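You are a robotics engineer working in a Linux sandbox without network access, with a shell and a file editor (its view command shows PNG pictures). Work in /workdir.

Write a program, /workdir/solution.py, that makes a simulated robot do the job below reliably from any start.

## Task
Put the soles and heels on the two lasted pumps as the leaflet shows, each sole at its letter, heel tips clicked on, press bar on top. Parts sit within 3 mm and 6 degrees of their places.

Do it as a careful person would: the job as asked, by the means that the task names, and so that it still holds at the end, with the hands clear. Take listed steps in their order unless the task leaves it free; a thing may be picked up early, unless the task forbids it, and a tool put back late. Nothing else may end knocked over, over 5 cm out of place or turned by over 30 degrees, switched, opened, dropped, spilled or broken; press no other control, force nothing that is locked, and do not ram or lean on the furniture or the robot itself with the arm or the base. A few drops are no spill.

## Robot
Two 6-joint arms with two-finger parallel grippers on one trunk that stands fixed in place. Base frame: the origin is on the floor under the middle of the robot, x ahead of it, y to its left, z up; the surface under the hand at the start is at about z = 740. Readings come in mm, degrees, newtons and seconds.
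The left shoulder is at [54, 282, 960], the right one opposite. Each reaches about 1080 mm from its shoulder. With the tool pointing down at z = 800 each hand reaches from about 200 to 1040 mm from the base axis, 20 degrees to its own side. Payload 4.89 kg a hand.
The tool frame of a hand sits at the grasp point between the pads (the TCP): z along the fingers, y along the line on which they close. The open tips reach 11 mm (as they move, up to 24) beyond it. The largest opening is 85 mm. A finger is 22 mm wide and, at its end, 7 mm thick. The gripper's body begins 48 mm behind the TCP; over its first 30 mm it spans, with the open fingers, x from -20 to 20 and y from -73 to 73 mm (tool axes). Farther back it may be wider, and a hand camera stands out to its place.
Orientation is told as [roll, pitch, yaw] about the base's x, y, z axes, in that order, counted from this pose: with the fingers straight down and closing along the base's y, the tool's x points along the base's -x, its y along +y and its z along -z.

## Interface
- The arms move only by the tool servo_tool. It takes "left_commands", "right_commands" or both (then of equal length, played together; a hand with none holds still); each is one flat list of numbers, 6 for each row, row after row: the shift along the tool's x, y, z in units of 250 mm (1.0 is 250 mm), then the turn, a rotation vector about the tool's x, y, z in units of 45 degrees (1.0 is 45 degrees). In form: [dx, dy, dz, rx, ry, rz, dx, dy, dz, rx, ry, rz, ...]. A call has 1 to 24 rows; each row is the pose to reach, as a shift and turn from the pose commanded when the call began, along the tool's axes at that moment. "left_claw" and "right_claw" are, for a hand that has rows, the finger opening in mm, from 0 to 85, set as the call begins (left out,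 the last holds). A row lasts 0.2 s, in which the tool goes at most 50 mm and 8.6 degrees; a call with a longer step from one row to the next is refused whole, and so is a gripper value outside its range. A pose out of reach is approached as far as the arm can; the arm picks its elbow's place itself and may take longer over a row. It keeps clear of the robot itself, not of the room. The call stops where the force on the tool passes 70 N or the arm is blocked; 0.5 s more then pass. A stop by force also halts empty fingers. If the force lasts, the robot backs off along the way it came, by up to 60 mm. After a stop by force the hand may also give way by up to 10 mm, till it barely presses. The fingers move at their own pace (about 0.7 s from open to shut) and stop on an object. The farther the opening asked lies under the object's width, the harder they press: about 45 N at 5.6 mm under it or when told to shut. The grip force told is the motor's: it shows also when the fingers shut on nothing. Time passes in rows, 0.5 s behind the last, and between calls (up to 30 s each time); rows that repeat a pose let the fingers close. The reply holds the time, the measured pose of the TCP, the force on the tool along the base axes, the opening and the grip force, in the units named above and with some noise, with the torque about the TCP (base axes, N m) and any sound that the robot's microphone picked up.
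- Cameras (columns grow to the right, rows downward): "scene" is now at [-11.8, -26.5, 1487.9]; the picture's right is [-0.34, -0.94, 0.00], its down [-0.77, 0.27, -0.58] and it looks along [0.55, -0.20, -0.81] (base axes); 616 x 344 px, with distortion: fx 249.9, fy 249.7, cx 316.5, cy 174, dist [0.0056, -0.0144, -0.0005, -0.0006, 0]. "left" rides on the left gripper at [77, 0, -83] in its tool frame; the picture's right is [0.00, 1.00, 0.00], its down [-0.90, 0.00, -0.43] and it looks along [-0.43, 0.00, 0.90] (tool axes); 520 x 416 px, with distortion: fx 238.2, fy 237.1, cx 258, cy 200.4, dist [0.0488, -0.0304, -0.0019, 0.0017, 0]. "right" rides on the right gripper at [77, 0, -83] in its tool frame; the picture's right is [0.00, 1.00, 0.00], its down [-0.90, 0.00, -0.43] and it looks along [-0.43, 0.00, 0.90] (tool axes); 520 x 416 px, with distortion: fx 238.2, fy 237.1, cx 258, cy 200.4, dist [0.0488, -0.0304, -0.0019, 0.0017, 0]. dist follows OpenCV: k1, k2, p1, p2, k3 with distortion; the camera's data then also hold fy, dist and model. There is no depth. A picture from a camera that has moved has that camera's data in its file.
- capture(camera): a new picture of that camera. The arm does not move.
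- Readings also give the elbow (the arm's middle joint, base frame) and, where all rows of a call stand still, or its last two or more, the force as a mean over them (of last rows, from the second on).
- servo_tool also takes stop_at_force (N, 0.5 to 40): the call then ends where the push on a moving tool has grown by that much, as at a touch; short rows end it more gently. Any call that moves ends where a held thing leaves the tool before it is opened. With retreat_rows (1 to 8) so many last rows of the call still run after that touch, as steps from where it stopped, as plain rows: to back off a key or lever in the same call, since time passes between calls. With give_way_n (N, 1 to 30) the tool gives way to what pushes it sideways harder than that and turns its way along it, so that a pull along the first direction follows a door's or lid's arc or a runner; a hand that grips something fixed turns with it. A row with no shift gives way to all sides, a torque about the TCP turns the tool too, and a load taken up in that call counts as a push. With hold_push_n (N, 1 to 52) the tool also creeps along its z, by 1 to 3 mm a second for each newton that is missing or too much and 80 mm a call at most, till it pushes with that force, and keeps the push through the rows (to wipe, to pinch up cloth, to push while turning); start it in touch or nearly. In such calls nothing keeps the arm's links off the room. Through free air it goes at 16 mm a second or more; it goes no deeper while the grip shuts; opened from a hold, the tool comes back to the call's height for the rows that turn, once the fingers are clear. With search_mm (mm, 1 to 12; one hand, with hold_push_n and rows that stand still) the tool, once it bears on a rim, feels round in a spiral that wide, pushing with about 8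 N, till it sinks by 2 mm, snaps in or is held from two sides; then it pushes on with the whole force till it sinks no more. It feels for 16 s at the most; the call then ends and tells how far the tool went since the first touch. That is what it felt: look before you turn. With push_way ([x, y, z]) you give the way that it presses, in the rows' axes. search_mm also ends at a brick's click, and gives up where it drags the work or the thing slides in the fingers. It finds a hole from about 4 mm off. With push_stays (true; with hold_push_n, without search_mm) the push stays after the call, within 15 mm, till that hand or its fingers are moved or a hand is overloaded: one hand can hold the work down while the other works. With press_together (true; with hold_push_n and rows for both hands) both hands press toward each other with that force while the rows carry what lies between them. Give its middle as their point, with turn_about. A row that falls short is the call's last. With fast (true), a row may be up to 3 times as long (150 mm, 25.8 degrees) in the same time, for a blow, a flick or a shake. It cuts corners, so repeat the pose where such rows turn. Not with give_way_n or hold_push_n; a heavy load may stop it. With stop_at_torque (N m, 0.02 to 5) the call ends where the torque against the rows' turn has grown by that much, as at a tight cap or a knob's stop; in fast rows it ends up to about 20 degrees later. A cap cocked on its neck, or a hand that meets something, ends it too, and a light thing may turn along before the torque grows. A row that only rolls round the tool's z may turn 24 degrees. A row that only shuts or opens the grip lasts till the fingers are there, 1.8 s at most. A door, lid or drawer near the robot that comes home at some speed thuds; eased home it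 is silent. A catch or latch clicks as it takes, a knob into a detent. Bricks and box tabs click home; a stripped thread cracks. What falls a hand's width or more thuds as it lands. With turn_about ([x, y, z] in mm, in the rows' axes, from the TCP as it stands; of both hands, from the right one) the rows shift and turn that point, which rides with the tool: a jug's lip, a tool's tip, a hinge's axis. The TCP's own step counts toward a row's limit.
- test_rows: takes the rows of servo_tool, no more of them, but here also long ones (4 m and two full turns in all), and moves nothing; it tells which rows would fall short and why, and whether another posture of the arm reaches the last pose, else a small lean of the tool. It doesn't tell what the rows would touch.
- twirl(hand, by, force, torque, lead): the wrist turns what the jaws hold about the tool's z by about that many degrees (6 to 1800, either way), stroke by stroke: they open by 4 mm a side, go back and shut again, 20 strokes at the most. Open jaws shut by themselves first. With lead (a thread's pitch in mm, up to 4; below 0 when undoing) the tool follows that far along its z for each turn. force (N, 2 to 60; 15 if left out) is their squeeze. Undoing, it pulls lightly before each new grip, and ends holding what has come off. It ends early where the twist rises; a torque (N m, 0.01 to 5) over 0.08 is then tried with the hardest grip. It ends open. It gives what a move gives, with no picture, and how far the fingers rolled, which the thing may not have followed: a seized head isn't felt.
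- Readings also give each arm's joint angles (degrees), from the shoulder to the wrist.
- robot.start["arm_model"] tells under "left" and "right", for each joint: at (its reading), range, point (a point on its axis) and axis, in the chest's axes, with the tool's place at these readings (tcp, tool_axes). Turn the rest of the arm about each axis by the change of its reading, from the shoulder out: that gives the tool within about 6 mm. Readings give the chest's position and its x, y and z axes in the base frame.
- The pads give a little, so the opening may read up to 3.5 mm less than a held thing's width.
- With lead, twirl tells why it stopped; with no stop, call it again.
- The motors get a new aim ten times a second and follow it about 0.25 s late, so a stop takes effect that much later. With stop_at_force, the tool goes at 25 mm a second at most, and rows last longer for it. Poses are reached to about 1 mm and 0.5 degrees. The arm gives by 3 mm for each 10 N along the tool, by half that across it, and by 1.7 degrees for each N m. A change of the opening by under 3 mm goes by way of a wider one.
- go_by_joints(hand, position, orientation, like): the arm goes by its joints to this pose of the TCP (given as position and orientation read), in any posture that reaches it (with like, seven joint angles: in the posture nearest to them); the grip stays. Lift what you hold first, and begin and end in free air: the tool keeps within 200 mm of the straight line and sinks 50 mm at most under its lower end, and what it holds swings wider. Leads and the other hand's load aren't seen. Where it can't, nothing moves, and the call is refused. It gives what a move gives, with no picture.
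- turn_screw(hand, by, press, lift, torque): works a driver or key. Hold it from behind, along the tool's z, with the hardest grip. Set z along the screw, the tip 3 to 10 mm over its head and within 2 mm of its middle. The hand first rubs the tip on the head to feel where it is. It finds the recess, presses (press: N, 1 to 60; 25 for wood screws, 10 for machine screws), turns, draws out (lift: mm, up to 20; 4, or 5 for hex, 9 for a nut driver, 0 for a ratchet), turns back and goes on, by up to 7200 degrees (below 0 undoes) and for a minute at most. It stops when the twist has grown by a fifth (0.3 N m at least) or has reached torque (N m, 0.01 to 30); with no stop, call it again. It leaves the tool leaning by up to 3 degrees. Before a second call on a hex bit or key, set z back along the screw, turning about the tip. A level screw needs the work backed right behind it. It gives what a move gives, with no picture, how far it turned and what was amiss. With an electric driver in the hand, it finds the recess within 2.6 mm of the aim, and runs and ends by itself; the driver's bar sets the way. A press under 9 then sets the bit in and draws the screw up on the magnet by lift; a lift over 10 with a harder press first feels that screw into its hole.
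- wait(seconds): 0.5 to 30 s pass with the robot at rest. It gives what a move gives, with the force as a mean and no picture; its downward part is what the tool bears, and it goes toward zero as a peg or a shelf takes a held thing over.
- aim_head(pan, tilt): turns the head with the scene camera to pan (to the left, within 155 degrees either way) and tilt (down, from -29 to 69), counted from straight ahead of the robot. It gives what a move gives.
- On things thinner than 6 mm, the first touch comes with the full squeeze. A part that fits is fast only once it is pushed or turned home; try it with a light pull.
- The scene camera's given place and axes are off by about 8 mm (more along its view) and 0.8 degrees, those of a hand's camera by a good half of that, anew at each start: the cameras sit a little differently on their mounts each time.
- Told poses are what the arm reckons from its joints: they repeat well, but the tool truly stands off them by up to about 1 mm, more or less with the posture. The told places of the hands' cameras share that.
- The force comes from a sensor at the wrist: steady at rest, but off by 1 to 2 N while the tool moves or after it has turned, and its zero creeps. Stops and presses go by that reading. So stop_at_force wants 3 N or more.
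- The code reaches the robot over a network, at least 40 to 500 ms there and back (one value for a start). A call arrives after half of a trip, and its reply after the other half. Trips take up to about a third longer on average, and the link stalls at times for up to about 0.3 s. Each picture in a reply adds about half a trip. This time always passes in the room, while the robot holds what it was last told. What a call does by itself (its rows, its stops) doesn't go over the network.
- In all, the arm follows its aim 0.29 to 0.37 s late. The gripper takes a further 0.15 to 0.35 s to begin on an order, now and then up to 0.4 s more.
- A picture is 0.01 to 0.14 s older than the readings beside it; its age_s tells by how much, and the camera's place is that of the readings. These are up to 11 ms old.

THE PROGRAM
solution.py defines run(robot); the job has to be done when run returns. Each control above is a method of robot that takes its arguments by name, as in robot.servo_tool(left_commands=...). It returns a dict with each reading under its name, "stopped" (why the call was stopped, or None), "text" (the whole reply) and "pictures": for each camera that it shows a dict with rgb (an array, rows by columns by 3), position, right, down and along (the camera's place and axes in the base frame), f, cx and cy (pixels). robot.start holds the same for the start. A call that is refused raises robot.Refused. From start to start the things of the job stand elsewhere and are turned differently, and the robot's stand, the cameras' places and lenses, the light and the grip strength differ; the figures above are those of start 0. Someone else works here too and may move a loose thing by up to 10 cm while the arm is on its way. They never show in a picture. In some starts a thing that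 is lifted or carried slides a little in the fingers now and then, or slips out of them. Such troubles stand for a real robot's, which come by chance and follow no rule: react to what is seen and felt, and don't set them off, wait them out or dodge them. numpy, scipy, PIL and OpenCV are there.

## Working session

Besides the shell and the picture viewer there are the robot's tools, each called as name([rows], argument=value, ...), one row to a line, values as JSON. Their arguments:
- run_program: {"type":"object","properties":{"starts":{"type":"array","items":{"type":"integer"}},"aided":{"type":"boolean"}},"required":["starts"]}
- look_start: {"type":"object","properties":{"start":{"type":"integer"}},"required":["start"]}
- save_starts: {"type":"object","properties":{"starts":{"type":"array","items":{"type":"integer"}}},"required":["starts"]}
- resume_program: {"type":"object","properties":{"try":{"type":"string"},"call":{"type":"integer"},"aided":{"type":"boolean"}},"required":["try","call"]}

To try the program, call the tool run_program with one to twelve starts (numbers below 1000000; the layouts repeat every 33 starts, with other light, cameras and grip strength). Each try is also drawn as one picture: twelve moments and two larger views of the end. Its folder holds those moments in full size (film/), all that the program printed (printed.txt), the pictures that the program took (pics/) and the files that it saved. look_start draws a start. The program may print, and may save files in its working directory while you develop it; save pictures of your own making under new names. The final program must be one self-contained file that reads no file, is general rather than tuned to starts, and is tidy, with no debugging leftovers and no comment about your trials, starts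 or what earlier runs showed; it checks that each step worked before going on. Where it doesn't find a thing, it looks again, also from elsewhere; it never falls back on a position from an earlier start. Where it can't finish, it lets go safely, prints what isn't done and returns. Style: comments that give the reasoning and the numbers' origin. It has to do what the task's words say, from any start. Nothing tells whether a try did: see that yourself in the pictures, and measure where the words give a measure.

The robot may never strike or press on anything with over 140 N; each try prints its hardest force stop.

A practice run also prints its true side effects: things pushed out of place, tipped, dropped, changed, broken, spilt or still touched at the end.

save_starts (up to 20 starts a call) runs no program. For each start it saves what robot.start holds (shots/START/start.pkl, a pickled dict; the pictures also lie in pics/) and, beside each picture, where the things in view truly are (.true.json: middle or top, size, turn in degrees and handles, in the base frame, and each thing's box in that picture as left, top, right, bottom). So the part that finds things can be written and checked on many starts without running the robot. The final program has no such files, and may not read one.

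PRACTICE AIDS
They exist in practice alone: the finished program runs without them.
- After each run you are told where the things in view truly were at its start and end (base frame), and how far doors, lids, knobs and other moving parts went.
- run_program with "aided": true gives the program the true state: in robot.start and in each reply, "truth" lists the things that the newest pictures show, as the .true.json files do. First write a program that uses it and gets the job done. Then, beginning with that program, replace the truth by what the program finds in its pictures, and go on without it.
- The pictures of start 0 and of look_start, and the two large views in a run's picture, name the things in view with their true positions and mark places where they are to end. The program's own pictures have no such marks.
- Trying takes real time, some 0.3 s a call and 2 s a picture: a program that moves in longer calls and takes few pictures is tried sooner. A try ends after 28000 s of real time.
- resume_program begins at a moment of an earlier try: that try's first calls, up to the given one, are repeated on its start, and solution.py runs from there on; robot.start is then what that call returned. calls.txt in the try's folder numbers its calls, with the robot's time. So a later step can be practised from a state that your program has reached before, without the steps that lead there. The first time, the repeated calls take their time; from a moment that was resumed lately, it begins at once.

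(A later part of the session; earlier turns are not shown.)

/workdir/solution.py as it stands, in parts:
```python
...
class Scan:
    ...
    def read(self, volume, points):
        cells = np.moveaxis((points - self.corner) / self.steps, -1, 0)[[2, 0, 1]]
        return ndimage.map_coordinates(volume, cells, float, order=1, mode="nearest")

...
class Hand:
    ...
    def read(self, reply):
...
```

```bash
cd /workdir && sed -n 1,420p solution.py
```

```text
"""Fit soles and heels to two lasted pumps, in the leaflet's order.

Every part is a known rigid shape. Its pose comes from fitting that shape's edges to pictures of
the hand cameras: where it lies, again in the fingers just before it goes on, and once more when it
is on. Units are mm, degrees and newtons; a pose is a 4 x 4 matrix.
"""
import collections
import contextlib
import copy
import functools
import itertools

import cv2
import numpy as np
from scipy import ndimage
from scipy.spatial.transform import Rotation

# ------------------------------------------------------------------------------------------------
# Poses
# ------------------------------------------------------------------------------------------------

UP = np.array([0.0, 0.0, 1.0])


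def unit(v):
    v = np.asarray(v, float)
    return v / np.maximum(np.linalg.norm(v, axis=-1, keepdims=True), 1e-9)


def thinned(items, count):
    return items[np.linspace(0, len(items), min(count, len(items)), endpoint=False).astype(int)]


def shift(x, y=None, z=None):
    pose = np.eye(4)
    pose[:3, 3] = x if y is None else (x, y, z)
    return pose


def turn(vector, about=(0.0, 0.0, 0.0)):
    """The turn by a rotation vector (degrees) about a point."""
    pose = np.eye(4)
    pose[:3, :3] = cv2.Rodrigues(np.radians(np.asarray(vector, float)))[0]
    pose[:3, 3] = about - pose[:3, :3] @ about
    return pose


def flat(position, heading):
    return shift(position) @ turn([0, 0, heading])


def inverse(pose):
    out = np.eye(4)
    out[:3, :3] = pose[:3, :3].T
    out[:3, 3] = -pose[:3, 3] @ pose[:3, :3]
    return out


def apply(pose, points):
    return np.asarray(points, float) @ pose[:3, :3].T + pose[:3, 3]


def apply_each(poses, points):
    return points @ np.ascontiguousarray(poses[:, :3, :3].swapaxes(1, 2)) + poses[:, None, :3, 3]


def rotation_vector(pose):
    return Rotation.from_matrix(pose[:3, :3]).as_rotvec(degrees=True)


def angle(a, b):
    return float(np.degrees(np.arccos(np.clip(unit(a) @ unit(b), -1, 1))))


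def heading_of(pose):
    return float(np.degrees(np.arctan2(pose[1, 0], pose[0, 0])))


def swing(a, b):
    """The rotation vector of the shortest turn that takes direction a to direction b."""
    return unit(np.cross(a, b)) * angle(a, b)


def gap(a, b, point=(0.0, 0.0, 0.0)):
    """How far two poses are apart: mm at a point that rides with them, and degrees."""
    return (float(np.linalg.norm(apply(a, point) - apply(b, point))),
            float(np.linalg.norm(rotation_vector(inverse(a) @ b))))


# ------------------------------------------------------------------------------------------------
# Solids. All dimensions of the work were measured in calibrated close-up pictures.
# ------------------------------------------------------------------------------------------------

def join_distances(a, b):
    """Signed distance to a solid, from the signed distances in two perpendicular directions."""
    return np.hypot(np.maximum(a, 0), np.maximum(b, 0)) + np.minimum(np.maximum(a, b), 0)


def circle(x, y, radius, corners=12):
    a = np.arange(corners) * 2 * np.pi / corners
    radius = radius / np.cos(np.pi / corners)  # the sides' middles, which get sampled, lie on it
    return np.c_[x + radius * np.cos(a), y + radius * np.sin(a)]


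def rectangle(x0, x1, y0, y1):
    return np.array([[x0, y0], [x1, y0], [x1, y1], [x0, y1]], float)


def mirrored(half):
    """A counter-clockwise outline from its left half, given from back to front."""
    half = np.array(half, float)
    return np.vstack([half * [1, -1], half[::-1]])


def level(height):
    return height if callable(height) else lambda x: np.full(np.shape(x), float(height))


class Slab:
    """An outline drawn out between two heights, which may vary along x.

    With `head`, the top has that smaller outline, so the sides lean in.
    """

    def __init__(self, outline, bottom, top, head=None):
        self.outline, self.bottom, self.top = outline, level(bottom), level(top)
        self.head = outline if head is None else head
        x = np.linspace(outline[:, 0].min(), outline[:, 0].max(), 30)
        self.low = np.r_[outline.min(0), self.bottom(x).min()]
        self.high = np.r_[outline.max(0), self.top(x).max()]
        self.corner = self.low[:2] - 12
        size = np.ceil((self.high[:2] + 12 - self.corner) * 2).astype(int)  # half-mm cells
        inside = np.zeros(size[::-1], np.uint8)
        cv2.fillPoly(inside, [np.int32((outline - self.corner) * 32)], 1, shift=4)
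        self.field = (cv2.distanceTransform(1 - inside, cv2.DIST_L2, 5)
                      - cv2.distanceTransform(inside, cv2.DIST_L2, 5) + inside) / 2

    def across(self, p):
        """Signed distance from the outline, as seen from above."""
        cell = (p[..., :2] - self.corner) * 2
        kept = np.clip(cell, 0, np.array(self.field.shape[::-1]) - 1)
        i = (kept + 0.5).astype(int)
        near = self.field[i[..., 1], i[..., 0]]
        beyond = np.maximum(np.maximum(self.low[:2] - p[..., :2], p[..., :2] - self.high[:2]), 0)
        far = np.hypot(beyond[..., 0], beyond[..., 1])
        return np.where(far > 0, np.maximum(near, far), near)

    def distance(self, p):
        x = np.clip(p[..., 0], self.low[0], self.high[0])
        return join_distances(self.across(p), np.maximum(self.bottom(x) - p[..., 2], p[..., 2] - self.top(x)))

    def edges(self, spacing=2.5, hollow=False):
        """Samples of the upper and the lower rim.

        Each has: point, tangent, normal of the flat face, normal of the side, and the way to the
        other rim. A hollow slab is a hole or a pocket: its sides and its floor face inward.
        """
        count = len(self.outline)
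        lengths = np.linalg.norm(np.roll(self.outline, -1, 0) - self.outline, axis=1)
        steps = np.where(lengths < 0.5, 0, np.maximum(1, np.round(lengths / spacing))).astype(int)
        i = np.repeat(np.arange(count), steps)
        share = np.concatenate([(np.arange(n) + 0.5) / max(n, 1) for n in steps])[:, None]

        def rim(outline, height):
            way = outline[(i + 1) % count] - outline[i]
            p = outline[i] + share * way
            slope = np.clip(height(p[:, 0] + 0.5) - height(p[:, 0] - 0.5), -0.6, 0.6)
            return (np.c_[p, height(p[:, 0])], unit(np.c_[way, slope * way[:, 0]]),
                    unit(np.c_[-slope, 0 * slope, 1 + 0 * slope]))

        upper, along, face = rim(self.head, self.top)
        lower, along_below, floor = rim(self.outline, self.bottom)
        sign = -1 if hollow else 1
        side = sign * unit(np.cross(along, upper - lower))
        return (np.stack([upper, along, face, side, lower - upper], 1),
                np.stack([lower, along_below, -sign * floor, side, upper - lower], 1))

    def face_points(self, spacing, margin):
        x, y = np.meshgrid(*(np.arange(self.low[k] + margin + 0.5, self.high[k], spacing) for k in (0, 1)))
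        p = np.c_[x.ravel(), y.ravel(), self.top(x.ravel())]
        return p[self.across(p) <= -margin]


# ------------------------------------------------------------------------------------------------
# The work. A shoe's frame lies on its heel seat midway between the two pins, x toward the toe.
# ------------------------------------------------------------------------------------------------

BENCH = 740.0
SEAT = 95.0                # heel seat over the bench
SHOE_Y = 56.0              # each shoe's pins, from the jig's middle; +y is the one lettered L
PINS, PIN_TOP = (-12.0, 12.0), 41.0
POCKET = np.array([163.2, 6.3])   # middle of the cork's and the pad's pocket on the left shoe
POST_Y, POST_TOP = 116.0, 70.0
RISE = 36.0                # forepart over the heel seat
RECESS = 3.0               # depth of the shank's groove and the cork's pocket
STEEL, LEATHER = 2.0, 3.0  # thickness of shank and outsole
FORESOLE = 2.0             # the outsole's raised forepart, with the pad's pocket in it


def arch(x):
    """Height of the shoe's bottom along its length; shank and outsole follow it."""
    t = np.clip((np.asarray(x) - 26.3) / 109.2, 0, 1)
    return RISE * t * t * (3 - 2 * t)


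def heel_outline(back, front, half):
    a = np.linspace(0, np.pi / 2, 13)
    round_end = np.c_[back + 1.03 * half * (1 - np.cos(a) ** 0.87), half * np.sin(a) ** 0.87]
    return mirrored(np.vstack([round_end, [front, half]]))


def pad_outline(play=0.0):
    return mirrored([[-23 - play, 14 + 0.5 * play], [-15 - 0.3 * play, 20.4 + play],
                     [4 + 0.3 * play, 17.4 + play], [23 + play, 8 + 0.65 * play]])


def shank_outline():
    a = np.linspace(0, np.pi / 2, 5)
    return mirrored(np.vstack([np.c_[-15.2 - 5.6 * np.cos(a), 7 * np.sin(a)],
                               np.c_[116.2 + 5.3 * np.cos(a), 7 * np.sin(a)][::-1]]))


SOLE_X = np.array([-27.5, -24, -19, -13, -5, 5, 16, 28, 42, 56, 68, 80, 90, 100, 112, 124, 134, 144,
                   156, 168, 180, 200, 218.8])
SOLE_INNER = np.array([9.4, 15.9, 20.6, 23.5, 25.8, 27.1, 26.4, 24.3, 22.4, 21.8, 19.9, 18.4, 18.3, 21.2,
                       25.7, 27.9, 29.7, 29.9, 28.1, 25.5, 20.5, 11.3, 2.8])
SOLE_OUTER = np.array([9.4, 15.9, 20.6, 23.5, 25.8, 27.1, 26.4, 24.3, 22.4, 21.6, 22.5, 23.9, 26.1, 30.8,
                       37.0, 40.6, 42.9, 43.0, 40.4, 36.3, 29.2, 15.2, 1.5])


def sole_outline(side):
    left, right = (SOLE_OUTER, SOLE_INNER)[::side]
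    return np.vstack([[[-29.4, 0]], np.c_[SOLE_X, -right], np.c_[SOLE_X, left][::-1]])


def hole_rims(top, places=PINS, radius=2.83):
    return [Slab(circle(x, 0, radius), 0 if top else -4, top).edges(hollow=True)[0] for x in places]


class Kind:
    """A kind of thing: its solids, the edges that show in pictures, and its colour.

    `marks` are edges within the outline, such as holes, which tell one end from the other.
    `rests` are the rolls and pitches (toe down) at which the search for it begins; the first is
    how it lies on the bare bench. Where it looks different once it has fallen over, it has further `guises`.
    """

    def __init__(self, name, colour, slabs, marks=(), rests=((0, 0),), spacing=2.5):
        self.name, self.colour, self.slabs = name, colour, slabs
        self.rests = [turn([0, pitch, 0]) @ turn([roll, 0, 0]) for roll, pitch in rests]
        self.guises = [self]
        body = self.body = slabs[0]
        self.rim, under = body.edges(spacing)
        self.marks = np.vstack([self.rim[:0], *marks])
        self.edges = np.vstack([self.rim, under, self.marks])
        self.centre = (body.low + body.high) / 2
        self.radius = float(np.max(body.high - body.low)) / 2
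        self.face = body.face_points(max(np.sqrt(cv2.contourArea(np.float32(body.outline)) / 70), 4), 2.5)
        self.skin = np.vstack([self.rim[::2, 0], under[::2, 0]])


def on_edge(shank, side):
    """A shank on edge mirrors the bench in its faces; all that shows is its upper edge, a bright line."""
    guise = copy.copy(shank)
    guise.colour, guise.rests, guise.marks = "line", [turn([90 * side, 0, 0])], shank.marks[:0]
    upper = shank.edges[side * shank.edges[:, 0, 1] > 5]
    guise.face = (upper[:, 0] + upper[:, 4] / 2)[:len(upper) // 2]
    upper[:, 0] += 0.5 * upper[:, 2]  # blur widens so thin a line
    upper[:, 4] *= 10
    guise.rim = guise.edges = upper
    return guise


def rolled(kind, roll):
    """The guise of a part that has fallen on its side or on its back."""
    guise = copy.copy(kind)
    guise.rests = [turn([roll, 0, 0]) @ rest for rest in kind.rests[:3]]
    if roll == 180:
        count = len(kind.rim)
        guise.rim, guise.marks = kind.edges[count:2 * count], np.vstack(hole_rims(0)) * [1, -1, -1]
        guise.edges = np.vstack([kind.edges[:2 * count], guise.marks])
        guise.face = np.c_[kind.face[:, :2], kind.body.bottom(kind.face[:, 0])]
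    return guise


def outsole(name, side):
    body = Slab(sole_outline(side), arch, lambda x: arch(x) + LEATHER + FORESOLE * (x > 134))
    pocket = Slab(pad_outline(1.6) + POCKET * [1, side], RISE + LEATHER, RISE + LEATHER + FORESOLE)
    return Kind(name, "leather", [body], hole_rims(LEATHER) + [pocket.edges(4, hollow=True)[0]],
                ((0, 12.5), (0, 7), (0, 0), (30, 8), (-30, 8)), 4)


def heel_part(name, colour, foot, head, height, pierced=True):
    return Kind(name, colour, [Slab(heel_outline(*foot), 0, height, heel_outline(*head))],
                hole_rims(height) if pierced else ())


def parts_board(side):
    """The board with its rests for the outsole and the shank, and the pedestals of the thin parts."""
    rests = [(-116, -76, -97, -65, 14), (44, 68, -105, -57, 49), (-144, -104, -2, 8, 14), (-9, -4, -11, 17, 50),
             (38, 62, -7, 13, 14), (116, 140, -7, 13, 14), (-56, -28, 69, 93, 14), (114, 140, 69, 93, 14)]
    slabs = [Slab(rectangle(x0, x1, *sorted((side * y0, side * y1))), 0, top) for x0, x1, y0, y1, top in rests]
    return Kind("parts board", "board", [Slab(rectangle(-162, 162, -122, 122), 0, 6)] + slabs,
                [slab.edges(5)[0] for slab in slabs[:4]], spacing=10)


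SHANK = Kind("steel shank", "steel", [Slab(shank_outline(), arch, lambda x: arch(x) + STEEL)],
             hole_rims(STEEL), ((0, 20.5), (0, 13), (0, 0)))
CORK = Kind("cork filler", "cork", [Slab(pad_outline(), 0, 3)])
PAD = Kind("grip pad", "black", [Slab(pad_outline(), 0, 5)])
SOLES = {1: outsole("left outsole", 1), -1: outsole("right outsole", -1)}
BLOCK = heel_part("heel block", "maroon", (-28.1, 27.1, 25.5), (-25.6, 24.7, 23.0), 16)
TRIM = heel_part("heel trim", "brass", (-25.2, 24.5, 22.7), (-25.2, 24.5, 22.7), 4)
LIFT = heel_part("heel lift", "pine", (-24.9, 24.4, 22.5), (-23.7, 23.1, 21.3), 12)
TIP = heel_part("heel tip", "black", (-23.6, 23.1, 21.1), (-23.2, 22.7, 20.7), 8, pierced=False)
KNOB = Slab(circle(0, 0, 11.5, 20), 10, 35)
BAR = Kind("press bar", "yellow", [Slab(rectangle(-130, 130, -12, 12), 0, 10), KNOB],
           hole_rims(10, (-POST_Y, POST_Y), 4.6) + [KNOB.edges(3)[0]], spacing=4)
BOARDS = {side: parts_board(side) for side in (1, -1)}
PLATE = Kind("jig plate", "blue", [Slab(rectangle(-62.2, 211.3, -128, 128), -SEAT, 8 - SEAT)]
             + [Slab(circle(x, y, 8), -SEAT, 14 - SEAT) for x in (-45, 195) for y in (-112, 112)], spacing=8)

SHANK.guises += [on_edge(SHANK, 1), on_edge(SHANK, -1)]
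BAR.guises += [rolled(BAR, 90)]
for two_sided in (SHANK, *SOLES.values(), BLOCK, LIFT, TIP):  # cork, pad and trim are the same either way up
    two_sided.guises.append(rolled(two_sided, 180))

STOCK = {SHANK: 2, CORK: 2, SOLES[1]: 1, SOLES[-1]: 1, PAD: 2, BLOCK: 2, TRIM: 2, LIFT: 2, TIP: 2, BAR: 1}


class Step:
    """A part and its place in the jig's frame. `entry` is how high over it the part meets its guides."""

    def __init__(self, kind, side, height):
        self.kind, self.side = kind, side
        self.pinned = kind not in (CORK, PAD)
        self.recess = {SHANK: RECESS, CORK: RECESS, PAD: FORESOLE}.get(kind, 0)
        x, y = POCKET if kind in (CORK, PAD, BAR) else (0, 0)
        self.places = [flat([x, side * (SHOE_Y + y), height], a) for a in ((90, -90) if kind is BAR else (0,))]
        self.entry = POST_TOP - height if kind is BAR else PIN_TOP - height if self.pinned else self.recess
        self.clear = self.entry + 30
        self.name = kind.name + {1: " on pump L", -1: " on pump R", 0: ""}[side]
        self.thing = self.goal = None  # once it has been put on


def leaflet():
    """The steps in the leaflet's order, with each part's height over the heel seat."""
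    layers = [(SHANK, -RECESS), (CORK, RISE - RECESS), (None, 0), (PAD, RISE + LEATHER),
              (BLOCK, LEATHER), (TRIM, LEATHER + 16), (LIFT, LEATHER + 20), (TIP, LEATHER + 32)]
    return ([Step(kind or SOLES[side], side, height) for kind, height in layers for side in (1, -1)]
            + [Step(BAR, 0, RISE + LEATHER + 5)])


SURE = 0.65  # seen from near, a shape gets a merit of under 0.6 on the wrong thing, about 0.9 on the right one


class Thing:
    def __init__(self, kind, pose, merit=1.0):
        self.kind, self.guise, self.pose, self.merit, self.fitted = kind.guises[0], kind, pose, merit, False
        self.centre = apply(pose, kind.centre)
        corners = apply(pose, [c for slab in kind.slabs for c in itertools.product(*zip(slab.low, slab.high))])
        self.low, self.high = corners.min(0), corners.max(0)

    def encloses(self, points, margin):
        return np.all((points > self.low - margin) & (points < self.high + margin), -1)

    def overlaps(self, other):
        """Whether the two can only be sightings of one and the same thing."""
        small, large = sorted((self, other), key=lambda thing: thing.kind.radius)
        if small.kind.radius < 0.6 * large.kind.radius and small.merit > SURE:  # it lies on the other
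            return False
        return max(np.mean(a.distance(apply(b.pose, b.kind.face)) < (9 if a.kind is b.kind else 3))
                   for a, b in ((self, other), (other, self))) > 0.6

    def distance(self, points, reach=30):
        local = apply(inverse(self.pose), points)
        first, last = local.min(0) - reach, local.max(0) + reach
        return np.min([slab.distance(local) for slab in self.kind.slabs
                       if slab is self.kind.body or np.all(slab.low < last) and np.all(slab.high > first)], 0)


class Jig:
    """The plate with the two pumps, and the corner of the room that it is bolted into.

    Its frame lies midway between the two shoes' frames.
    """
    centre = np.array([75.0, 0.0, 0.0])

    def __init__(self):
        def last(x):
            return np.interp(x, [-29, 0, 50, 80, 110, 140, 170, 200, 219], [-55, -66, -65, -50, -28, -10, 2, 18, 30])

        self.shoes, self.rods, hollows = [], [], []
        for side in (1, -1):
            y = side * SHOE_Y
            self.shoes.append(Slab(sole_outline(side) * [1, 1.015] + [0, y], last, arch))
            hollows += [Slab(pad_outline(1.6) + POCKET * [1, side] + [0, y], RISE - RECESS, RISE),
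                        Slab(rectangle(-22.7, 134.8, y - 9, y + 9), lambda x: arch(x) - RECESS, arch)]
            self.rods += [(x, y, 2.5, PIN_TOP) for x in PINS] + [(POCKET[0], side * POST_Y, 4, POST_TOP)]
            self.rods += [(16, y, 14, -50), (156, side * 62, 10, 0)]  # the lasts' stands
        self.edges = np.vstack([rim for hollow in hollows for rim in hollow.edges(3.5, hollow=True)]
                               + [shoe.edges(8)[0] for shoe in self.shoes] + [PLATE.edges])
        self.pale = np.vstack([hollow.face_points(11, 2) for hollow in hollows])
        bottoms = np.vstack([shoe.face_points(11, 2) for shoe in self.shoes])
        self.maroon = bottoms[np.all([hollow.across(bottoms) > 2 for hollow in hollows], 0)]
        self.corner = np.array([-130.0, -200.0, -100.0])
        section = np.moveaxis(np.mgrid[0:1, 0:200, 0:125], 0, -1)[0] * 2.0 + self.corner
        self.field = np.array([np.float32(self.exact_distance(section + [2 * i, 0, 0])) for i in range(210)])

    def exact_distance(self, p):
        return np.min([shoe.distance(p) for shoe in self.shoes]
                      + [join_distances(np.hypot(p[..., 0] - x, p[..., 1] - y) - radius, p[..., 2] - top)
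                         for x, y, radius, top in self.rods], 0)

    def distance(self, p):
        """Distance from the shoes, pins and posts, out of a table of 2 mm cells."""
        cell = (p - self.corner) / 2
        kept = np.clip(cell, 0, np.array(self.field.shape) - 1)
        return (ndimage.map_coordinates(self.field, np.moveaxis(kept, -1, 0), order=1)
                + np.abs(cell - kept).max(-1) * 1.5)
```

```bash
cd /workdir && python3 -c "import ast;ast.parse(open('solution.py').read())" && cp solution.py dev/clean_027.py && md5sum solution.py
```

```text
43d5d52bfcc9bcff3b36e97310e98ad0  solution.py
```

run_program(starts=[300,301,302,303,304,305,306,307,308,309,310,311])

```text
start 300: the program ran to its end; ended at 1138 s after 606 calls; force stops 0; side effects: none; picture: runs/027_start300/film.png
truly, at the start (base frame, mm): steel shank middle [434.0, -73.0, 752.0], turned 80.0 degrees; cork filler middle [697.0, 59.0, 755.0], turned -88.0 degrees; left outsole middle [648.0, -19.0, 774.0], turned -88.0 degrees; grip pad middle [775.0, 61.0, 756.0], turned -88.0 degrees; heel block middle [353.0, 154.0, 748.0], turned -148.0 degrees; heel trim middle [602.0, 135.0, 756.0], turned -88.0 degrees; heel lift middle [766.0, 227.0, 746.0], turned -134.0 degrees; steel shank middle [670.0, -556.0, 761.0], turned 92.0 degrees; cork filler middle [702.0, -498.0, 755.0], turned -89.0 degrees; right outsole middle [650.0, -422.0, 774.0], turned -89.0 degrees; grip pad middle [780.0, -497.0, 756.0], turned -89.0 degrees; heel block middle [481.0, -587.0, 752.0], turned -15.0 degrees; heel trim middle [611.0, -577.0, 756.0], turned -89.0 degrees; heel lift middle [692.0, -662.0, 746.0], turned -22.0 degrees; press bar middle [403.0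, -326.0, 758.0], turned -75.0 degrees; heel tip middle [770.0, 139.0, 758.0], turned -88.0 degrees
truly, at the end (base frame, mm): left outsole middle [682.0, -158.0, 855.0], turned -90.0 degrees; grip pad middle [750.0, -159.0, 876.0], turned -90.0 degrees; heel block middle [587.0, -164.0, 846.0], turned -90.0 degrees; heel trim middle [587.0, -164.0, 856.0], turned -90.0 degrees; heel lift middle [587.0, -163.0, 864.0], turned -90.0 degrees; right outsole middle [682.0, -283.0, 855.0], turned -90.0 degrees; grip pad middle [751.0, -283.0, 876.0], turned -91.0 degrees; heel block middle [586.0, -275.0, 846.0], turned -90.0 degrees; heel trim middle [587.0, -276.0, 856.0], turned -90.0 degrees; heel lift middle [587.0, -276.0, 864.0], turned -90.0 degrees; press bar middle [750.0, -220.0, 897.0], turned -90.0 degrees; heel tip middle [587.0, -164.0, 874.0], turned -90.0 degrees; heel tip middle [587.0, -276.0, 874.0], turned -90.0 degrees; black polish tin middle [513.0, 385.0, 751.0], turned -90.0 degrees
All parts are on.

start 301: the program ran to its end; ended at 1299 s after 620 calls; force stops 0; side effects: none; picture: runs/027_start301/film.png
truly, at the start (base frame, mm): steel shank middle [384.0, -190.0, 752.0], turned 170.0 degrees; cork filler middle [695.0, 90.0, 755.0], turned -91.0 degrees; left outsole middle [643.0, 13.0, 774.0], turned -91.0 degrees; grip pad middle [773.0, 89.0, 756.0], turned -91.0 degrees; heel block middle [383.0, -17.0, 748.0], turned 42.0 degrees; heel trim middle [604.0, 169.0, 756.0], turned -91.0 degrees; heel lift middle [914.0, 129.0, 746.0], turned 2.0 degrees; steel shank middle [457.0, -512.0, 752.0], turned 1.0 degrees; cork filler middle [708.0, -510.0, 755.0], turned -92.0 degrees; right outsole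 middle [660.0, -431.0, 774.0], turned -92.0 degrees; grip pad middle [786.0, -513.0, 756.0], turned -92.0 degrees; heel block middle [533.0, -612.0, 754.0], turned 134.0 degrees; heel trim middle [613.0, -585.0, 756.0], turned -92.0 degrees; heel lift middle [706.0, -624.0, 752.0], turned 79.0 degrees; press bar middle [477.0, -224.0, 758.0], turned -93.0 degrees; heel tip middle [772.0, 167.0, 758.0], turned -91.0 degrees
truly, at the end (base frame, mm): left outsole middle [682.0, -157.0, 855.0], turned -90.0 degrees; grip pad middle [751.0, -157.0, 876.0], turned -90.0 degrees; heel block middle [586.0, -164.0, 846.0], turned -89.0 degrees; heel trim middle [587.0, -164.0, 856.0], turned -89.0 degrees; heel lift middle [587.0, -164.0, 864.0], turned -90.0 degrees; right outsole middle [682.0, -282.0, 855.0], turned -90.0 degrees; grip pad middle [751.0, -282.0, 876.0], turned -90.0 degrees; heel block middle [587.0, -276.0, 846.0], turned -90.0 degrees; heel trim middle [587.0, -276.0, 856.0], turned -89.0 degrees; heel lift middle [587.0, -276.0, 864.0], turned -90.0 degrees; press bar middle [751.0, -220.0, 897.0], turned -90.0 degrees; heel tip middle [587.0, -164.0, 874.0], turned -89.0 degrees; heel tip middle [587.0, -276.0, 874.0], turned -90.0 degrees; black polish tin middle [513.0, 385.0, 751.0], turned -90.0 degrees
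cork filler on pump L: the fingers did not close on the cork filler as they should
All parts are on.

start 302: the program ran to its end; ended at 1398 s after 765 calls; force stops 0; side effects: none; picture: runs/027_start302/film.png
truly, at the start (base frame, mm): steel shank middle [510.0, -49.0, 753.0], turned -117.0 degrees; cork filler middle [786.0, -27.0, 755.0], turned -88.0 degrees; left outsole middle [737.0, -105.0, 774.0], turned -88.0 degrees; grip pad middle [864.0, -25.0, 756.0], turned -88.0 degrees; heel block middle [414.0, 57.0, 748.0], turned -169.0 degrees; heel trim middle [692.0, 49.0, 756.0], turned -88.0 degrees; heel lift middle [674.0, -19.0, 752.0], turned -21.0 degrees; steel shank middle [527.0, -712.0, 752.0], turned 78.0 degrees; cork filler middle [757.0, -606.0, 755.0], turned -77.0 degrees; right outsole middle [690.0, -543.0, 774.0], turned -77.0 degrees; grip pad middle [833.0, -588.0, 756.0], turned -77.0 degrees; heel block middle [768.0, -710.0, 754.0], turned 62.0 degrees; heel trim middle [685.0, -703.0, 756.0], turned -77.0 degrees; heel lift middle [467.0, -615.0, 746.0], turned 73.0 degrees; press bar middle [393.0, -353.0, 758.0], turned -45.0 degrees; heel tip middle [860.0, 53.0, 758.0], turned -88.0 degrees
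truly, at the end (base frame, mm): left outsole middle [682.0, -258.0, 855.0], turned -90.0 degrees; grip pad middle [750.0, -258.0, 876.0], turned -90.0 degrees; heel block middle [586.0, -263.0, 846.0], turned -90.0 degrees; heel trim middle [587.0, -264.0, 856.0], turned -90.0 degrees; heel lift middle [587.0, -264.0, 864.0], turned -91.0 degrees; right outsole middle [682.0, -382.0, 855.0], turned -90.0 degrees; grip pad middle [750.0, -383.0, 876.0], turned -91.0 degrees; heel block middle [587.0, -375.0, 846.0], turned -90.0 degrees; heel trim middle [587.0, -376.0, 856.0], turned -90.0 degrees; heel lift middle [587.0, -375.0, 864.0], turned -91.0 degrees; press bar middle [750.0, -320.0, 897.0], turned 90.0 degrees; heel tip middle [587.0, -264.0, 874.0], turned -90.0 degrees; heel tip middle [587.0, -376.0, 874.0], turned -91.0 degrees
right outsole on pump R: the right outsole is not to be made out in the fingers
grip pad on pump L: the grip pad is not to be made out in the fingers
All parts are on.

start 303: the program ran to its end; ended at 1207 s after 642 calls; force stops 0; side effects: none; picture: runs/027_start303/film.png
truly, at the start (base frame, mm): steel shank middle [692.0, 169.0, 753.0], turned -124.0 degrees; cork filler middle [683.0, 13.0, 755.0], turned -90.0 degrees; left outsole middle [632.0, -64.0, 774.0], turned -90.0 degrees; grip pad middle [761.0, 13.0, 756.0], turned -90.0 degrees; heel block middle [473.0, 135.0, 753.0], turned 14.0 degrees; heel trim middle [590.0, 90.0, 756.0], turned -90.0 degrees; heel lift middle [560.0, 171.0, 746.0], turned -174.0 degrees; steel shank middle [497.0, -405.0, 754.0], turned 1.0 degrees; cork filler middle [693.0, -559.0, 755.0], turned -90.0 degrees; right outsole middle [642.0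, -482.0, 774.0], turned -90.0 degrees; grip pad middle [771.0, -559.0, 756.0], turned -90.0 degrees; heel block middle [402.0, -429.0, 748.0], turned 33.0 degrees; heel trim middle [601.0, -637.0, 756.0], turned -90.0 degrees; heel lift middle [608.0, -702.0, 746.0], turned 87.0 degrees; press bar middle [410.0, -222.0, 758.0], turned 84.0 degrees; heel tip middle [758.0, 91.0, 758.0], turned -90.0 degrees
truly, at the end (base frame, mm): left outsole middle [682.0, -207.0, 855.0], turned -90.0 degrees; grip pad middle [751.0, -207.0, 876.0], turned -90.0 degrees; heel block middle [586.0, -214.0, 846.0], turned -90.0 degrees; heel trim middle [587.0, -214.0, 856.0], turned -90.0 degrees; heel lift middle [586.0, -213.0, 864.0], turned -90.0 degrees; right outsole middle [682.0, -332.0, 855.0], turned -90.0 degrees; grip pad middle [751.0, -332.0, 876.0], turned -90.0 degrees; heel block middle [586.0, -325.0, 846.0], turned -89.0 degrees; heel trim middle [587.0, -326.0, 856.0], turned -89.0 degrees; heel lift middle [587.0, -326.0, 864.0], turned -90.0 degrees; press bar middle [751.0, -270.0, 897.0], turned 90.0 degrees; heel tip middle [587.0, -214.0, 874.0], turned -91.0 degrees; heel tip middle [587.0, -326.0, 874.0], turned -90.0 degrees
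cork filler on pump L: the fingers did not close on the cork filler as they should
cork filler on pump R: the fingers did not close on the cork filler as they should
All parts are on.

start 304: the program ran to its end; ended at 1416 s after 678 calls; force stops 0; side effects: none; picture: runs/027_start304/film.png
truly, at the start (base frame, mm): steel shank middle [430.0, -35.0, 752.0], turned -141.0 degrees; cork filler middle [693.0, 19.0, 755.0], turned -90.0 degrees; left outsole middle [591.0, 17.0, 755.0], turned 26.0 degrees; grip pad middle [771.0, 19.0, 756.0], turned -90.0 degrees; heel block middle [458.0, 79.0, 752.0], turned 162.0 degrees; heel trim middle [601.0, 97.0, 756.0], turned -90.0 degrees; heel lift middle [898.0, -18.0, 746.0], turned -57.0 degrees; steel shank middle [404.0, -379.0, 752.0], turned 38.0 degrees; cork filler middle [688.0, -557.0, 755.0], turned -92.0 degrees; right outsole middle [598.0, -470.0, 774.0], turned -91.0 degrees; grip pad middle [766.0, -560.0, 756.0], turned -92.0 degrees; heel block middle [406.0, -598.0, 748.0], turned 16.0 degrees; heel trim middle [592.0, -631.0, 756.0], turned -92.0 degrees; heel lift middle [908.0, -566.0, 746.0], turned -162.0 degrees; press bar middle [481.0, -270.0, 758.0], turned -90.0 degrees; heel tip middle [769.0, 97.0, 758.0], turned -90.0 degrees
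truly, at the end (base frame, mm): left outsole middle [682.0, -207.0, 855.0], turned -90.0 degrees; grip pad middle [750.0, -208.0, 876.0], turned -90.0 degrees; heel block middle [586.0, -214.0, 846.0], turned -90.0 degrees; heel trim middle [587.0, -214.0, 856.0], turned -90.0 degrees; heel lift middle [587.0, -214.0, 864.0], turned -90.0 degrees; right outsole middle [682.0, -332.0, 855.0], turned -90.0 degrees; grip pad middle [751.0, -332.0, 876.0], turned -90.0 degrees; heel block middle [586.0, -326.0, 846.0], turned -90.0 degrees; heel trim middle [586.0, -326.0, 856.0], turned -89.0 degrees; heel lift middle [587.0, -326.0, 864.0], turned -90.0 degrees; press bar middle [751.0, -270.0, 897.0], turned -90.0 degrees; heel tip middle [587.0, -214.0, 874.0], turned -91.0 degrees; heel tip middle [587.0, -326.0, 874.0], turned -90.0 degrees
All parts are on.

start 305: the program ran to its end; ended at 1461 s after 748 calls; force stops 0; side effects: none; picture: runs/027_start305/film.png
truly, at the start (base frame, mm): steel shank middle [559.0, 47.0, 756.0], turned -111.0 degrees; cork filler middle [779.0, 8.0, 755.0], turned -93.0 degrees; left outsole middle [724.0, -66.0, 774.0], turned -93.0 degrees; grip pad middle [857.0, 3.0, 756.0], turned -93.0 degrees; heel block middle [794.0, 106.0, 754.0], turned -86.0 degrees; heel trim middle [691.0, 91.0, 756.0], turned -93.0 degrees; heel lift middle [907.0, -66.0, 749.0], turned 5.0 degrees; steel shank middle [446.0, -644.0, 753.0], turned -107.0 degrees; cork filler middle [704.0, -613.0, 755.0], turned -86.0 degrees; right outsole middle [648.0, -540.0, 774.0], turned -86.0 degrees; grip pad middle [782.0, -608.0, 756.0], turned -86.0 degrees; heel block middle [386.0, -520.0, 748.0], turned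 -82.0 degrees; heel trim middle [617.0, -697.0, 756.0], turned -86.0 degrees; heel lift middle [714.0, -736.0, 751.0], turned 104.0 degrees; press bar middle [365.0, -307.0, 758.0], turned -35.0 degrees; heel tip middle [859.0, 81.0, 758.0], turned -93.0 degrees
truly, at the end (base frame, mm): left outsole middle [681.0, -257.0, 855.0], turned -90.0 degrees; grip pad middle [750.0, -257.0, 876.0], turned -90.0 degrees; heel block middle [587.0, -265.0, 846.0], turned -90.0 degrees; heel trim middle [586.0, -264.0, 856.0], turned -90.0 degrees; heel lift middle [587.0, -264.0, 864.0], turned -90.0 degrees; right outsole middle [682.0, -383.0, 855.0], turned -90.0 degrees; grip pad middle [751.0, -383.0, 876.0], turned -91.0 degrees; heel block middle [586.0, -376.0, 846.0], turned -90.0 degrees; heel trim middle [586.0, -376.0, 856.0], turned -90.0 degrees; heel lift middle [587.0, -376.0, 864.0], turned -90.0 degrees; press bar middle [750.0, -321.0, 897.0], turned 90.0 degrees; heel tip middle [587.0, -264.0, 874.0], turned -91.0 degrees; heel tip middle [587.0, -376.0, 874.0], turned -90.0 degrees
steel shank on pump R: the steel shank slipped out
heel lift on pump L: the heel lift slipped out
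All parts are on.

start 306: the program ran to its end; ended at 1222 s after 648 calls; force stops 0; side effects: none; picture: runs/027_start306/film.png
truly, at the start (base frame, mm): steel shank middle [458.0, 166.0, 753.0], turned -160.0 degrees; cork filler middle [692.0, 65.0, 755.0], turned -89.0 degrees; left outsole middle [587.0, 43.0, 763.0], turned -10.0 degrees; grip pad middle [770.0, 66.0, 756.0], turned -89.0 degrees; heel block middle [408.0, -199.0, 748.0], turned 130.0 degrees; heel trim middle [599.0, 142.0, 756.0], turned -89.0 degrees; heel lift middle [816.0, 247.0, 746.0], turned 97.0 degrees; steel shank middle [530.0, -658.0, 752.0], turned -101.0 degrees; cork filler middle [693.0, -509.0, 755.0], turned -90.0 degrees; right outsole middle [583.0, -428.0, 773.0], turned -81.0 degrees; grip pad middle [771.0, -509.0, 756.0], turned -90.0 degrees; heel block middle [409.0, -564.0, 748.0], turned -170.0 degrees; heel trim middle [601.0, -587.0, 756.0], turned -90.0 degrees; heel lift middle [521.0, -559.0, 752.0], turned -43.0 degrees; press bar middle [481.0, -220.0, 758.0], turned -90.0 degrees; heel tip middle [767.0, 144.0, 758.0], turned -89.0 degrees
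truly, at the end (base frame, mm): left outsole middle [682.0, -158.0, 855.0], turned -90.0 degrees; grip pad middle [750.0, -159.0, 876.0], turned -91.0 degrees; heel block middle [586.0, -164.0, 846.0], turned -90.0 degrees; heel trim middle [587.0, -276.0, 856.0], turned -89.0 degrees; heel lift middle [586.0, -164.0, 864.0], turned -90.0 degrees; right outsole middle [681.0, -283.0, 855.0], turned -90.0 degrees; grip pad middle [750.0, -281.0, 876.0], turned -90.0 degrees; heel block middle [586.0, -276.0, 846.0], turned -90.0 degrees; heel trim middle [587.0, -164.0, 856.0], turned -89.0 degrees; heel lift middle [586.0, -276.0, 864.0], turned -90.0 degrees; press bar middle [751.0, -221.0, 897.0], turned -90.0 degrees; heel tip middle [587.0, -164.0, 874.0], turned -90.0 degrees; heel tip middle [587.0, -276.0, 874.0], turned -90.0 degrees; black polish tin middle [513.0, 385.0, 751.0], turned -90.0 degrees
heel trim on pump R: the heel trim is not where it was seen
All parts are on.

start 307: the program ran to its end; ended at 1614 s after 737 calls; force stops 0; side effects: none; picture: runs/027_start307/film.png
truly, at the start (base frame, mm): steel shank middle [706.0, 115.0, 758.0], turned -74.0 degrees; cork filler middle [766.0, 95.0, 755.0], turned -88.0 degrees; left outsole middle [718.0, 16.0, 774.0], turned -88.0 degrees; grip pad middle [844.0, 99.0, 756.0], turned -88.0 degrees; heel block middle [543.0, 100.0, 752.0], turned -2.0 degrees; heel trim middle [670.0, 169.0, 756.0], turned -88.0 degrees; heel lift middle [353.0, 89.0, 746.0], turned 43.0 degrees; steel shank middle [612.0, -658.0, 752.0], turned 76.0 degrees; cork filler middle [697.0, -503.0, 755.0], turned -89.0 degrees; right outsole middle [645.0, -427.0, 774.0], turned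 -89.0 degrees; grip pad middle [775.0, -502.0, 756.0], turned -89.0 degrees; heel block middle [328.0, -362.0, 748.0], turned -82.0 degrees; heel trim middle [606.0, -583.0, 756.0], turned -89.0 degrees; heel lift middle [327.0, -473.0, 746.0], turned -61.0 degrees; press bar middle [462.0, -215.0, 758.0], turned -84.0 degrees; heel tip middle [838.0, 176.0, 758.0], turned -88.0 degrees
truly, at the end (base frame, mm): left outsole middle [682.0, -156.0, 855.0], turned -90.0 degrees; grip pad middle [750.0, -156.0, 876.0], turned -90.0 degrees; heel block middle [587.0, -163.0, 846.0], turned -90.0 degrees; heel trim middle [587.0, -163.0, 856.0], turned -90.0 degrees; heel lift middle [587.0, -164.0, 864.0], turned -90.0 degrees; right outsole middle [682.0, -282.0, 855.0], turned -90.0 degrees; grip pad middle [750.0, -281.0, 876.0], turned -90.0 degrees; heel block middle [586.0, -276.0, 846.0], turned -90.0 degrees; heel trim middle [587.0, -276.0, 856.0], turned -90.0 degrees; heel lift middle [587.0, -276.0, 864.0], turned -90.0 degrees; press bar middle [751.0, -219.0, 897.0], turned 90.0 degrees; heel tip middle [587.0, -164.0, 874.0], turned -90.0 degrees; heel tip middle [587.0, -276.0, 874.0], turned -91.0 degrees; black polish tin middle [513.0, 385.0, 751.0], turned -90.0 degrees
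steel shank on pump R: the fingers did not close on the steel shank as they should
grip pad on pump L: the left hand did not get there: stopped in row 8 (left hand): the held thing left the tool; the commanded pose is now the measured one
All parts are on.

start 308: the program ran to its end; ended at 1282 s after 700 calls; force stops 0; side effects: none; picture: runs/027_start308/film.png
truly, at the start (base frame, mm): steel shank middle [698.0, 133.0, 758.0], turned -3.0 degrees; cork filler middle [693.0, 67.0, 755.0], turned -85.0 degrees; left outsole middle [642.0, -8.0, 774.0], turned -90.0 degrees; grip pad middle [771.0, 69.0, 756.0], turned -90.0 degrees; heel block middle [325.0, 88.0, 748.0], turned -85.0 degrees; heel trim middle [601.0, 147.0, 756.0], turned -90.0 degrees; heel lift middle [945.0, 74.0, 746.0], turned 60.0 degrees; steel shank middle [389.0, -416.0, 752.0], turned 10.0 degrees; cork filler middle [666.0, -533.0, 755.0], turned -93.0 degrees; right outsole middle [619.0, -453.0, 774.0], turned -93.0 degrees; grip pad middle [744.0, -537.0, 756.0], turned -93.0 degrees; heel block middle [443.0, -592.0, 753.0], turned 25.0 degrees; heel trim middle [569.0, -606.0, 756.0], turned -93.0 degrees; heel lift middle [881.0, -472.0, 746.0], turned 65.0 degrees; press bar middle [480.0, -227.0, 758.0], turned -95.0 degrees; heel tip middle [769.0, 147.0, 758.0], turned -90.0 degrees
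truly, at the end (base frame, mm): left outsole middle [682.0, -158.0, 855.0], turned -90.0 degrees; grip pad middle [750.0, -159.0, 876.0], turned -91.0 degrees; heel block middle [587.0, -164.0, 846.0], turned -91.0 degrees; heel trim middle [586.0, -164.0, 856.0], turned -90.0 degrees; heel lift middle [587.0, -163.0, 864.0], turned -90.0 degrees; right outsole middle [682.0, -283.0, 855.0], turned -90.0 degrees; grip pad middle [750.0, -283.0, 876.0], turned -91.0 degrees; heel block middle [587.0, -276.0, 846.0], turned -91.0 degrees; heel trim middle [587.0, -276.0, 856.0], turned -89.0 degrees; heel lift middle [587.0, -276.0, 864.0], turned -90.0 degrees; press bar middle [750.0, -220.0, 897.0], turned -90.0 degrees; heel tip middle [587.0, -164.0, 874.0], turned -89.0 degrees; heel tip middle [587.0, -276.0, 874.0], turned -90.0 degrees; black polish tin middle [513.0, 385.0, 751.0], turned -90.0 degrees
cork filler on pump L: the fingers did not close on the cork filler as they should
All parts are on.

start 309: the program ran to its end; ended at 1480 s after 667 calls; force stops 0; side effects: none; picture: runs/027_start309/film.png
truly, at the start (base frame, mm): steel shank middle [630.0, 116.0, 758.0], turned 44.0 degrees; cork filler middle [746.0, 55.0, 755.0], turned -92.0 degrees; left outsole middle [693.0, -20.0, 774.0], turned -92.0 degrees; grip pad middle [824.0, 53.0, 756.0], turned -92.0 degrees; heel block middle [388.0, -52.0, 748.0], turned 30.0 degrees; heel trim middle [657.0, 136.0, 756.0], turned -92.0 degrees; heel lift middle [331.0, 114.0, 746.0], turned -7.0 degrees; steel shank middle [741.0, -666.0, 747.0], turned -127.0 degrees; cork filler middle [693.0, -509.0, 755.0], turned -90.0 degrees; right outsole middle [628.0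, -366.0, 756.0], turned -87.0 degrees; grip pad middle [771.0, -509.0, 756.0], turned -90.0 degrees; heel block middle [587.0, -511.0, 754.0], turned 9.0 degrees; heel trim middle [601.0, -587.0, 756.0], turned -90.0 degrees; heel lift middle [938.0, -556.0, 746.0], turned -121.0 degrees; press bar middle [408.0, -291.0, 758.0], turned 86.0 degrees; heel tip middle [824.0, 131.0, 758.0], turned -92.0 degrees
truly, at the end (base frame, mm): left outsole middle [682.0, -157.0, 855.0], turned -90.0 degrees; grip pad middle [750.0, -157.0, 876.0], turned -89.0 degrees; heel block middle [586.0, -164.0, 846.0], turned -90.0 degrees; heel trim middle [587.0, -164.0, 856.0], turned -89.0 degrees; heel lift middle [587.0, -164.0, 864.0], turned -90.0 degrees; right outsole middle [682.0, -283.0, 855.0], turned -90.0 degrees; grip pad middle [751.0, -283.0, 876.0], turned -90.0 degrees; heel block middle [586.0, -276.0, 846.0], turned -90.0 degrees; heel trim middle [587.0, -275.0, 856.0], turned -90.0 degrees; heel lift middle [587.0, -276.0, 864.0], turned -90.0 degrees; press bar middle [751.0, -219.0, 897.0], turned -90.0 degrees; heel tip middle [587.0, -164.0, 874.0], turned -88.0 degrees; heel tip middle [587.0, -276.0, 874.0], turned -90.0 degrees; black polish tin middle [513.0, 385.0, 751.0], turned -90.0 degrees
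heel block on pump L: the heel block seems to have been moved
All parts are on.

start 310: the program ran to its end; ended at 1159 s after 632 calls; force stops 0; side effects: none; picture: runs/027_start310/film.png
truly, at the start (base frame, mm): steel shank middle [723.0, 117.0, 758.0], turned -90.0 degrees; cork filler middle [746.0, 84.0, 755.0], turned -100.0 degrees; left outsole middle [683.0, 17.0, 774.0], turned -100.0 degrees; grip pad middle [823.0, 71.0, 756.0], turned -100.0 degrees; heel block middle [350.0, -40.0, 748.0], turned -23.0 degrees; heel trim middle [668.0, 177.0, 756.0], turned -100.0 degrees; heel lift middle [452.0, 101.0, 746.0], turned 152.0 degrees; steel shank middle [586.0, -525.0, 758.0], turned -28.0 degrees; cork filler middle [693.0, -509.0, 755.0], turned -90.0 degrees; right outsole middle [645.0, -358.0, 755.0], turned -97.0 degrees; grip pad middle [771.0, -509.0, 756.0], turned -90.0 degrees; heel block middle [405.0, -606.0, 748.0], turned -10.0 degrees; heel trim middle [601.0, -587.0, 756.0], turned -90.0 degrees; heel lift middle [494.0, -556.0, 752.0], turned 72.0 degrees; press bar middle [439.0, -235.0, 758.0], turned -89.0 degrees; heel tip middle [833.0, 148.0, 758.0], turned -100.0 degrees
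truly, at the end (base frame, mm): left outsole middle [682.0, -157.0, 855.0], turned -90.0 degrees; grip pad middle [751.0, -158.0, 876.0], turned -90.0 degrees; heel block middle [586.0, -164.0, 846.0], turned -89.0 degrees; heel trim middle [587.0, -164.0, 856.0], turned -90.0 degrees; heel lift middle [586.0, -163.0, 864.0], turned -90.0 degrees; right outsole middle [682.0, -282.0, 855.0], turned -90.0 degrees; grip pad middle [750.0, -281.0, 876.0], turned -91.0 degrees; heel block middle [586.0, -276.0, 846.0], turned -90.0 degrees; heel trim middle [587.0, -276.0, 856.0], turned -90.0 degrees; heel lift middle [587.0, -276.0, 864.0], turned -90.0 degrees; press bar middle [751.0, -220.0, 897.0], turned 90.0 degrees; heel tip middle [587.0, -164.0, 874.0], turned -88.0 degrees; heel tip middle [587.0, -276.0, 874.0], turned -90.0 degrees; black polish tin middle [513.0, 385.0, 751.0], turned -90.0 degrees
cork filler on pump R: the fingers did not close on the cork filler as they should
press bar: the press bar seems to have been moved
All parts are on.

start 311: the program ran to its end; ended at 1495 s after 784 calls; force stops 0; side effects: none; picture: runs/027_start311/film.png
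truly, at the start (base frame, mm): steel shank middle [436.0, 178.0, 750.0], turned -96.0 degrees; cork filler middle [660.0, 134.0, 755.0], turned -94.0 degrees; left outsole middle [493.0, 32.0, 751.0], turned 69.0 degrees; grip pad middle [738.0, 129.0, 756.0], turned -94.0 degrees; heel block middle [471.0, 233.0, 754.0], turned -72.0 degrees; heel trim middle [573.0, 218.0, 756.0], turned -94.0 degrees; heel lift middle [895.0, 148.0, 746.0], turned -95.0 degrees; steel shank middle [542.0, -511.0, 758.0], turned 77.0 degrees; cork filler middle [744.0, -445.0, 755.0], turned -90.0 degrees; right outsole middle [694.0, -368.0, 774.0], turned -90.0 degrees; grip pad middle [822.0, -445.0, 756.0], turned -90.0 degrees; heel block middle [671.0, -617.0, 748.0], turned 0.0 degrees; heel trim middle [651.0, -522.0, 756.0], turned -90.0 degrees; heel lift middle [462.0, -362.0, 746.0], turned -119.0 degrees; press bar middle [398.0, -210.0, 758.0], turned -144.0 degrees; heel tip middle [740.0, 207.0, 758.0], turned -94.0 degrees
truly, at the end (base frame, mm): left outsole middle [682.0, -106.0, 855.0], turned -90.0 degrees; grip pad middle [750.0, -106.0, 876.0], turned -90.0 degrees; heel block middle [587.0, -114.0, 846.0], turned -90.0 degrees; heel trim middle [587.0, -114.0, 856.0], turned 90.0 degrees; heel lift middle [586.0, -114.0, 864.0], turned -90.0 degrees; right outsole middle [682.0, -232.0, 855.0], turned -90.0 degrees; grip pad middle [751.0, -232.0, 876.0], turned -89.0 degrees; heel block middle [587.0, -226.0, 846.0], turned -90.0 degrees; heel trim middle [587.0, -225.0, 856.0], turned -89.0 degrees; heel lift middle [587.0, -225.0, 864.0], turned -90.0 degrees; press bar middle [750.0, -170.0, 897.0], turned -90.0 degrees; heel tip middle [587.0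, -114.0, 874.0], turned -89.0 degrees; heel tip middle [587.0, -226.0, 874.0], turned -90.0 degrees; black polish tin middle [513.0, 435.0, 751.0], turned -90.0 degrees
right outsole on pump R: the right outsole slipped out
heel trim on pump L: the right hand did not get there: stopped in row 9 (right hand): the held thing left the tool; the commanded pose is now the measured one
All parts are on.
```

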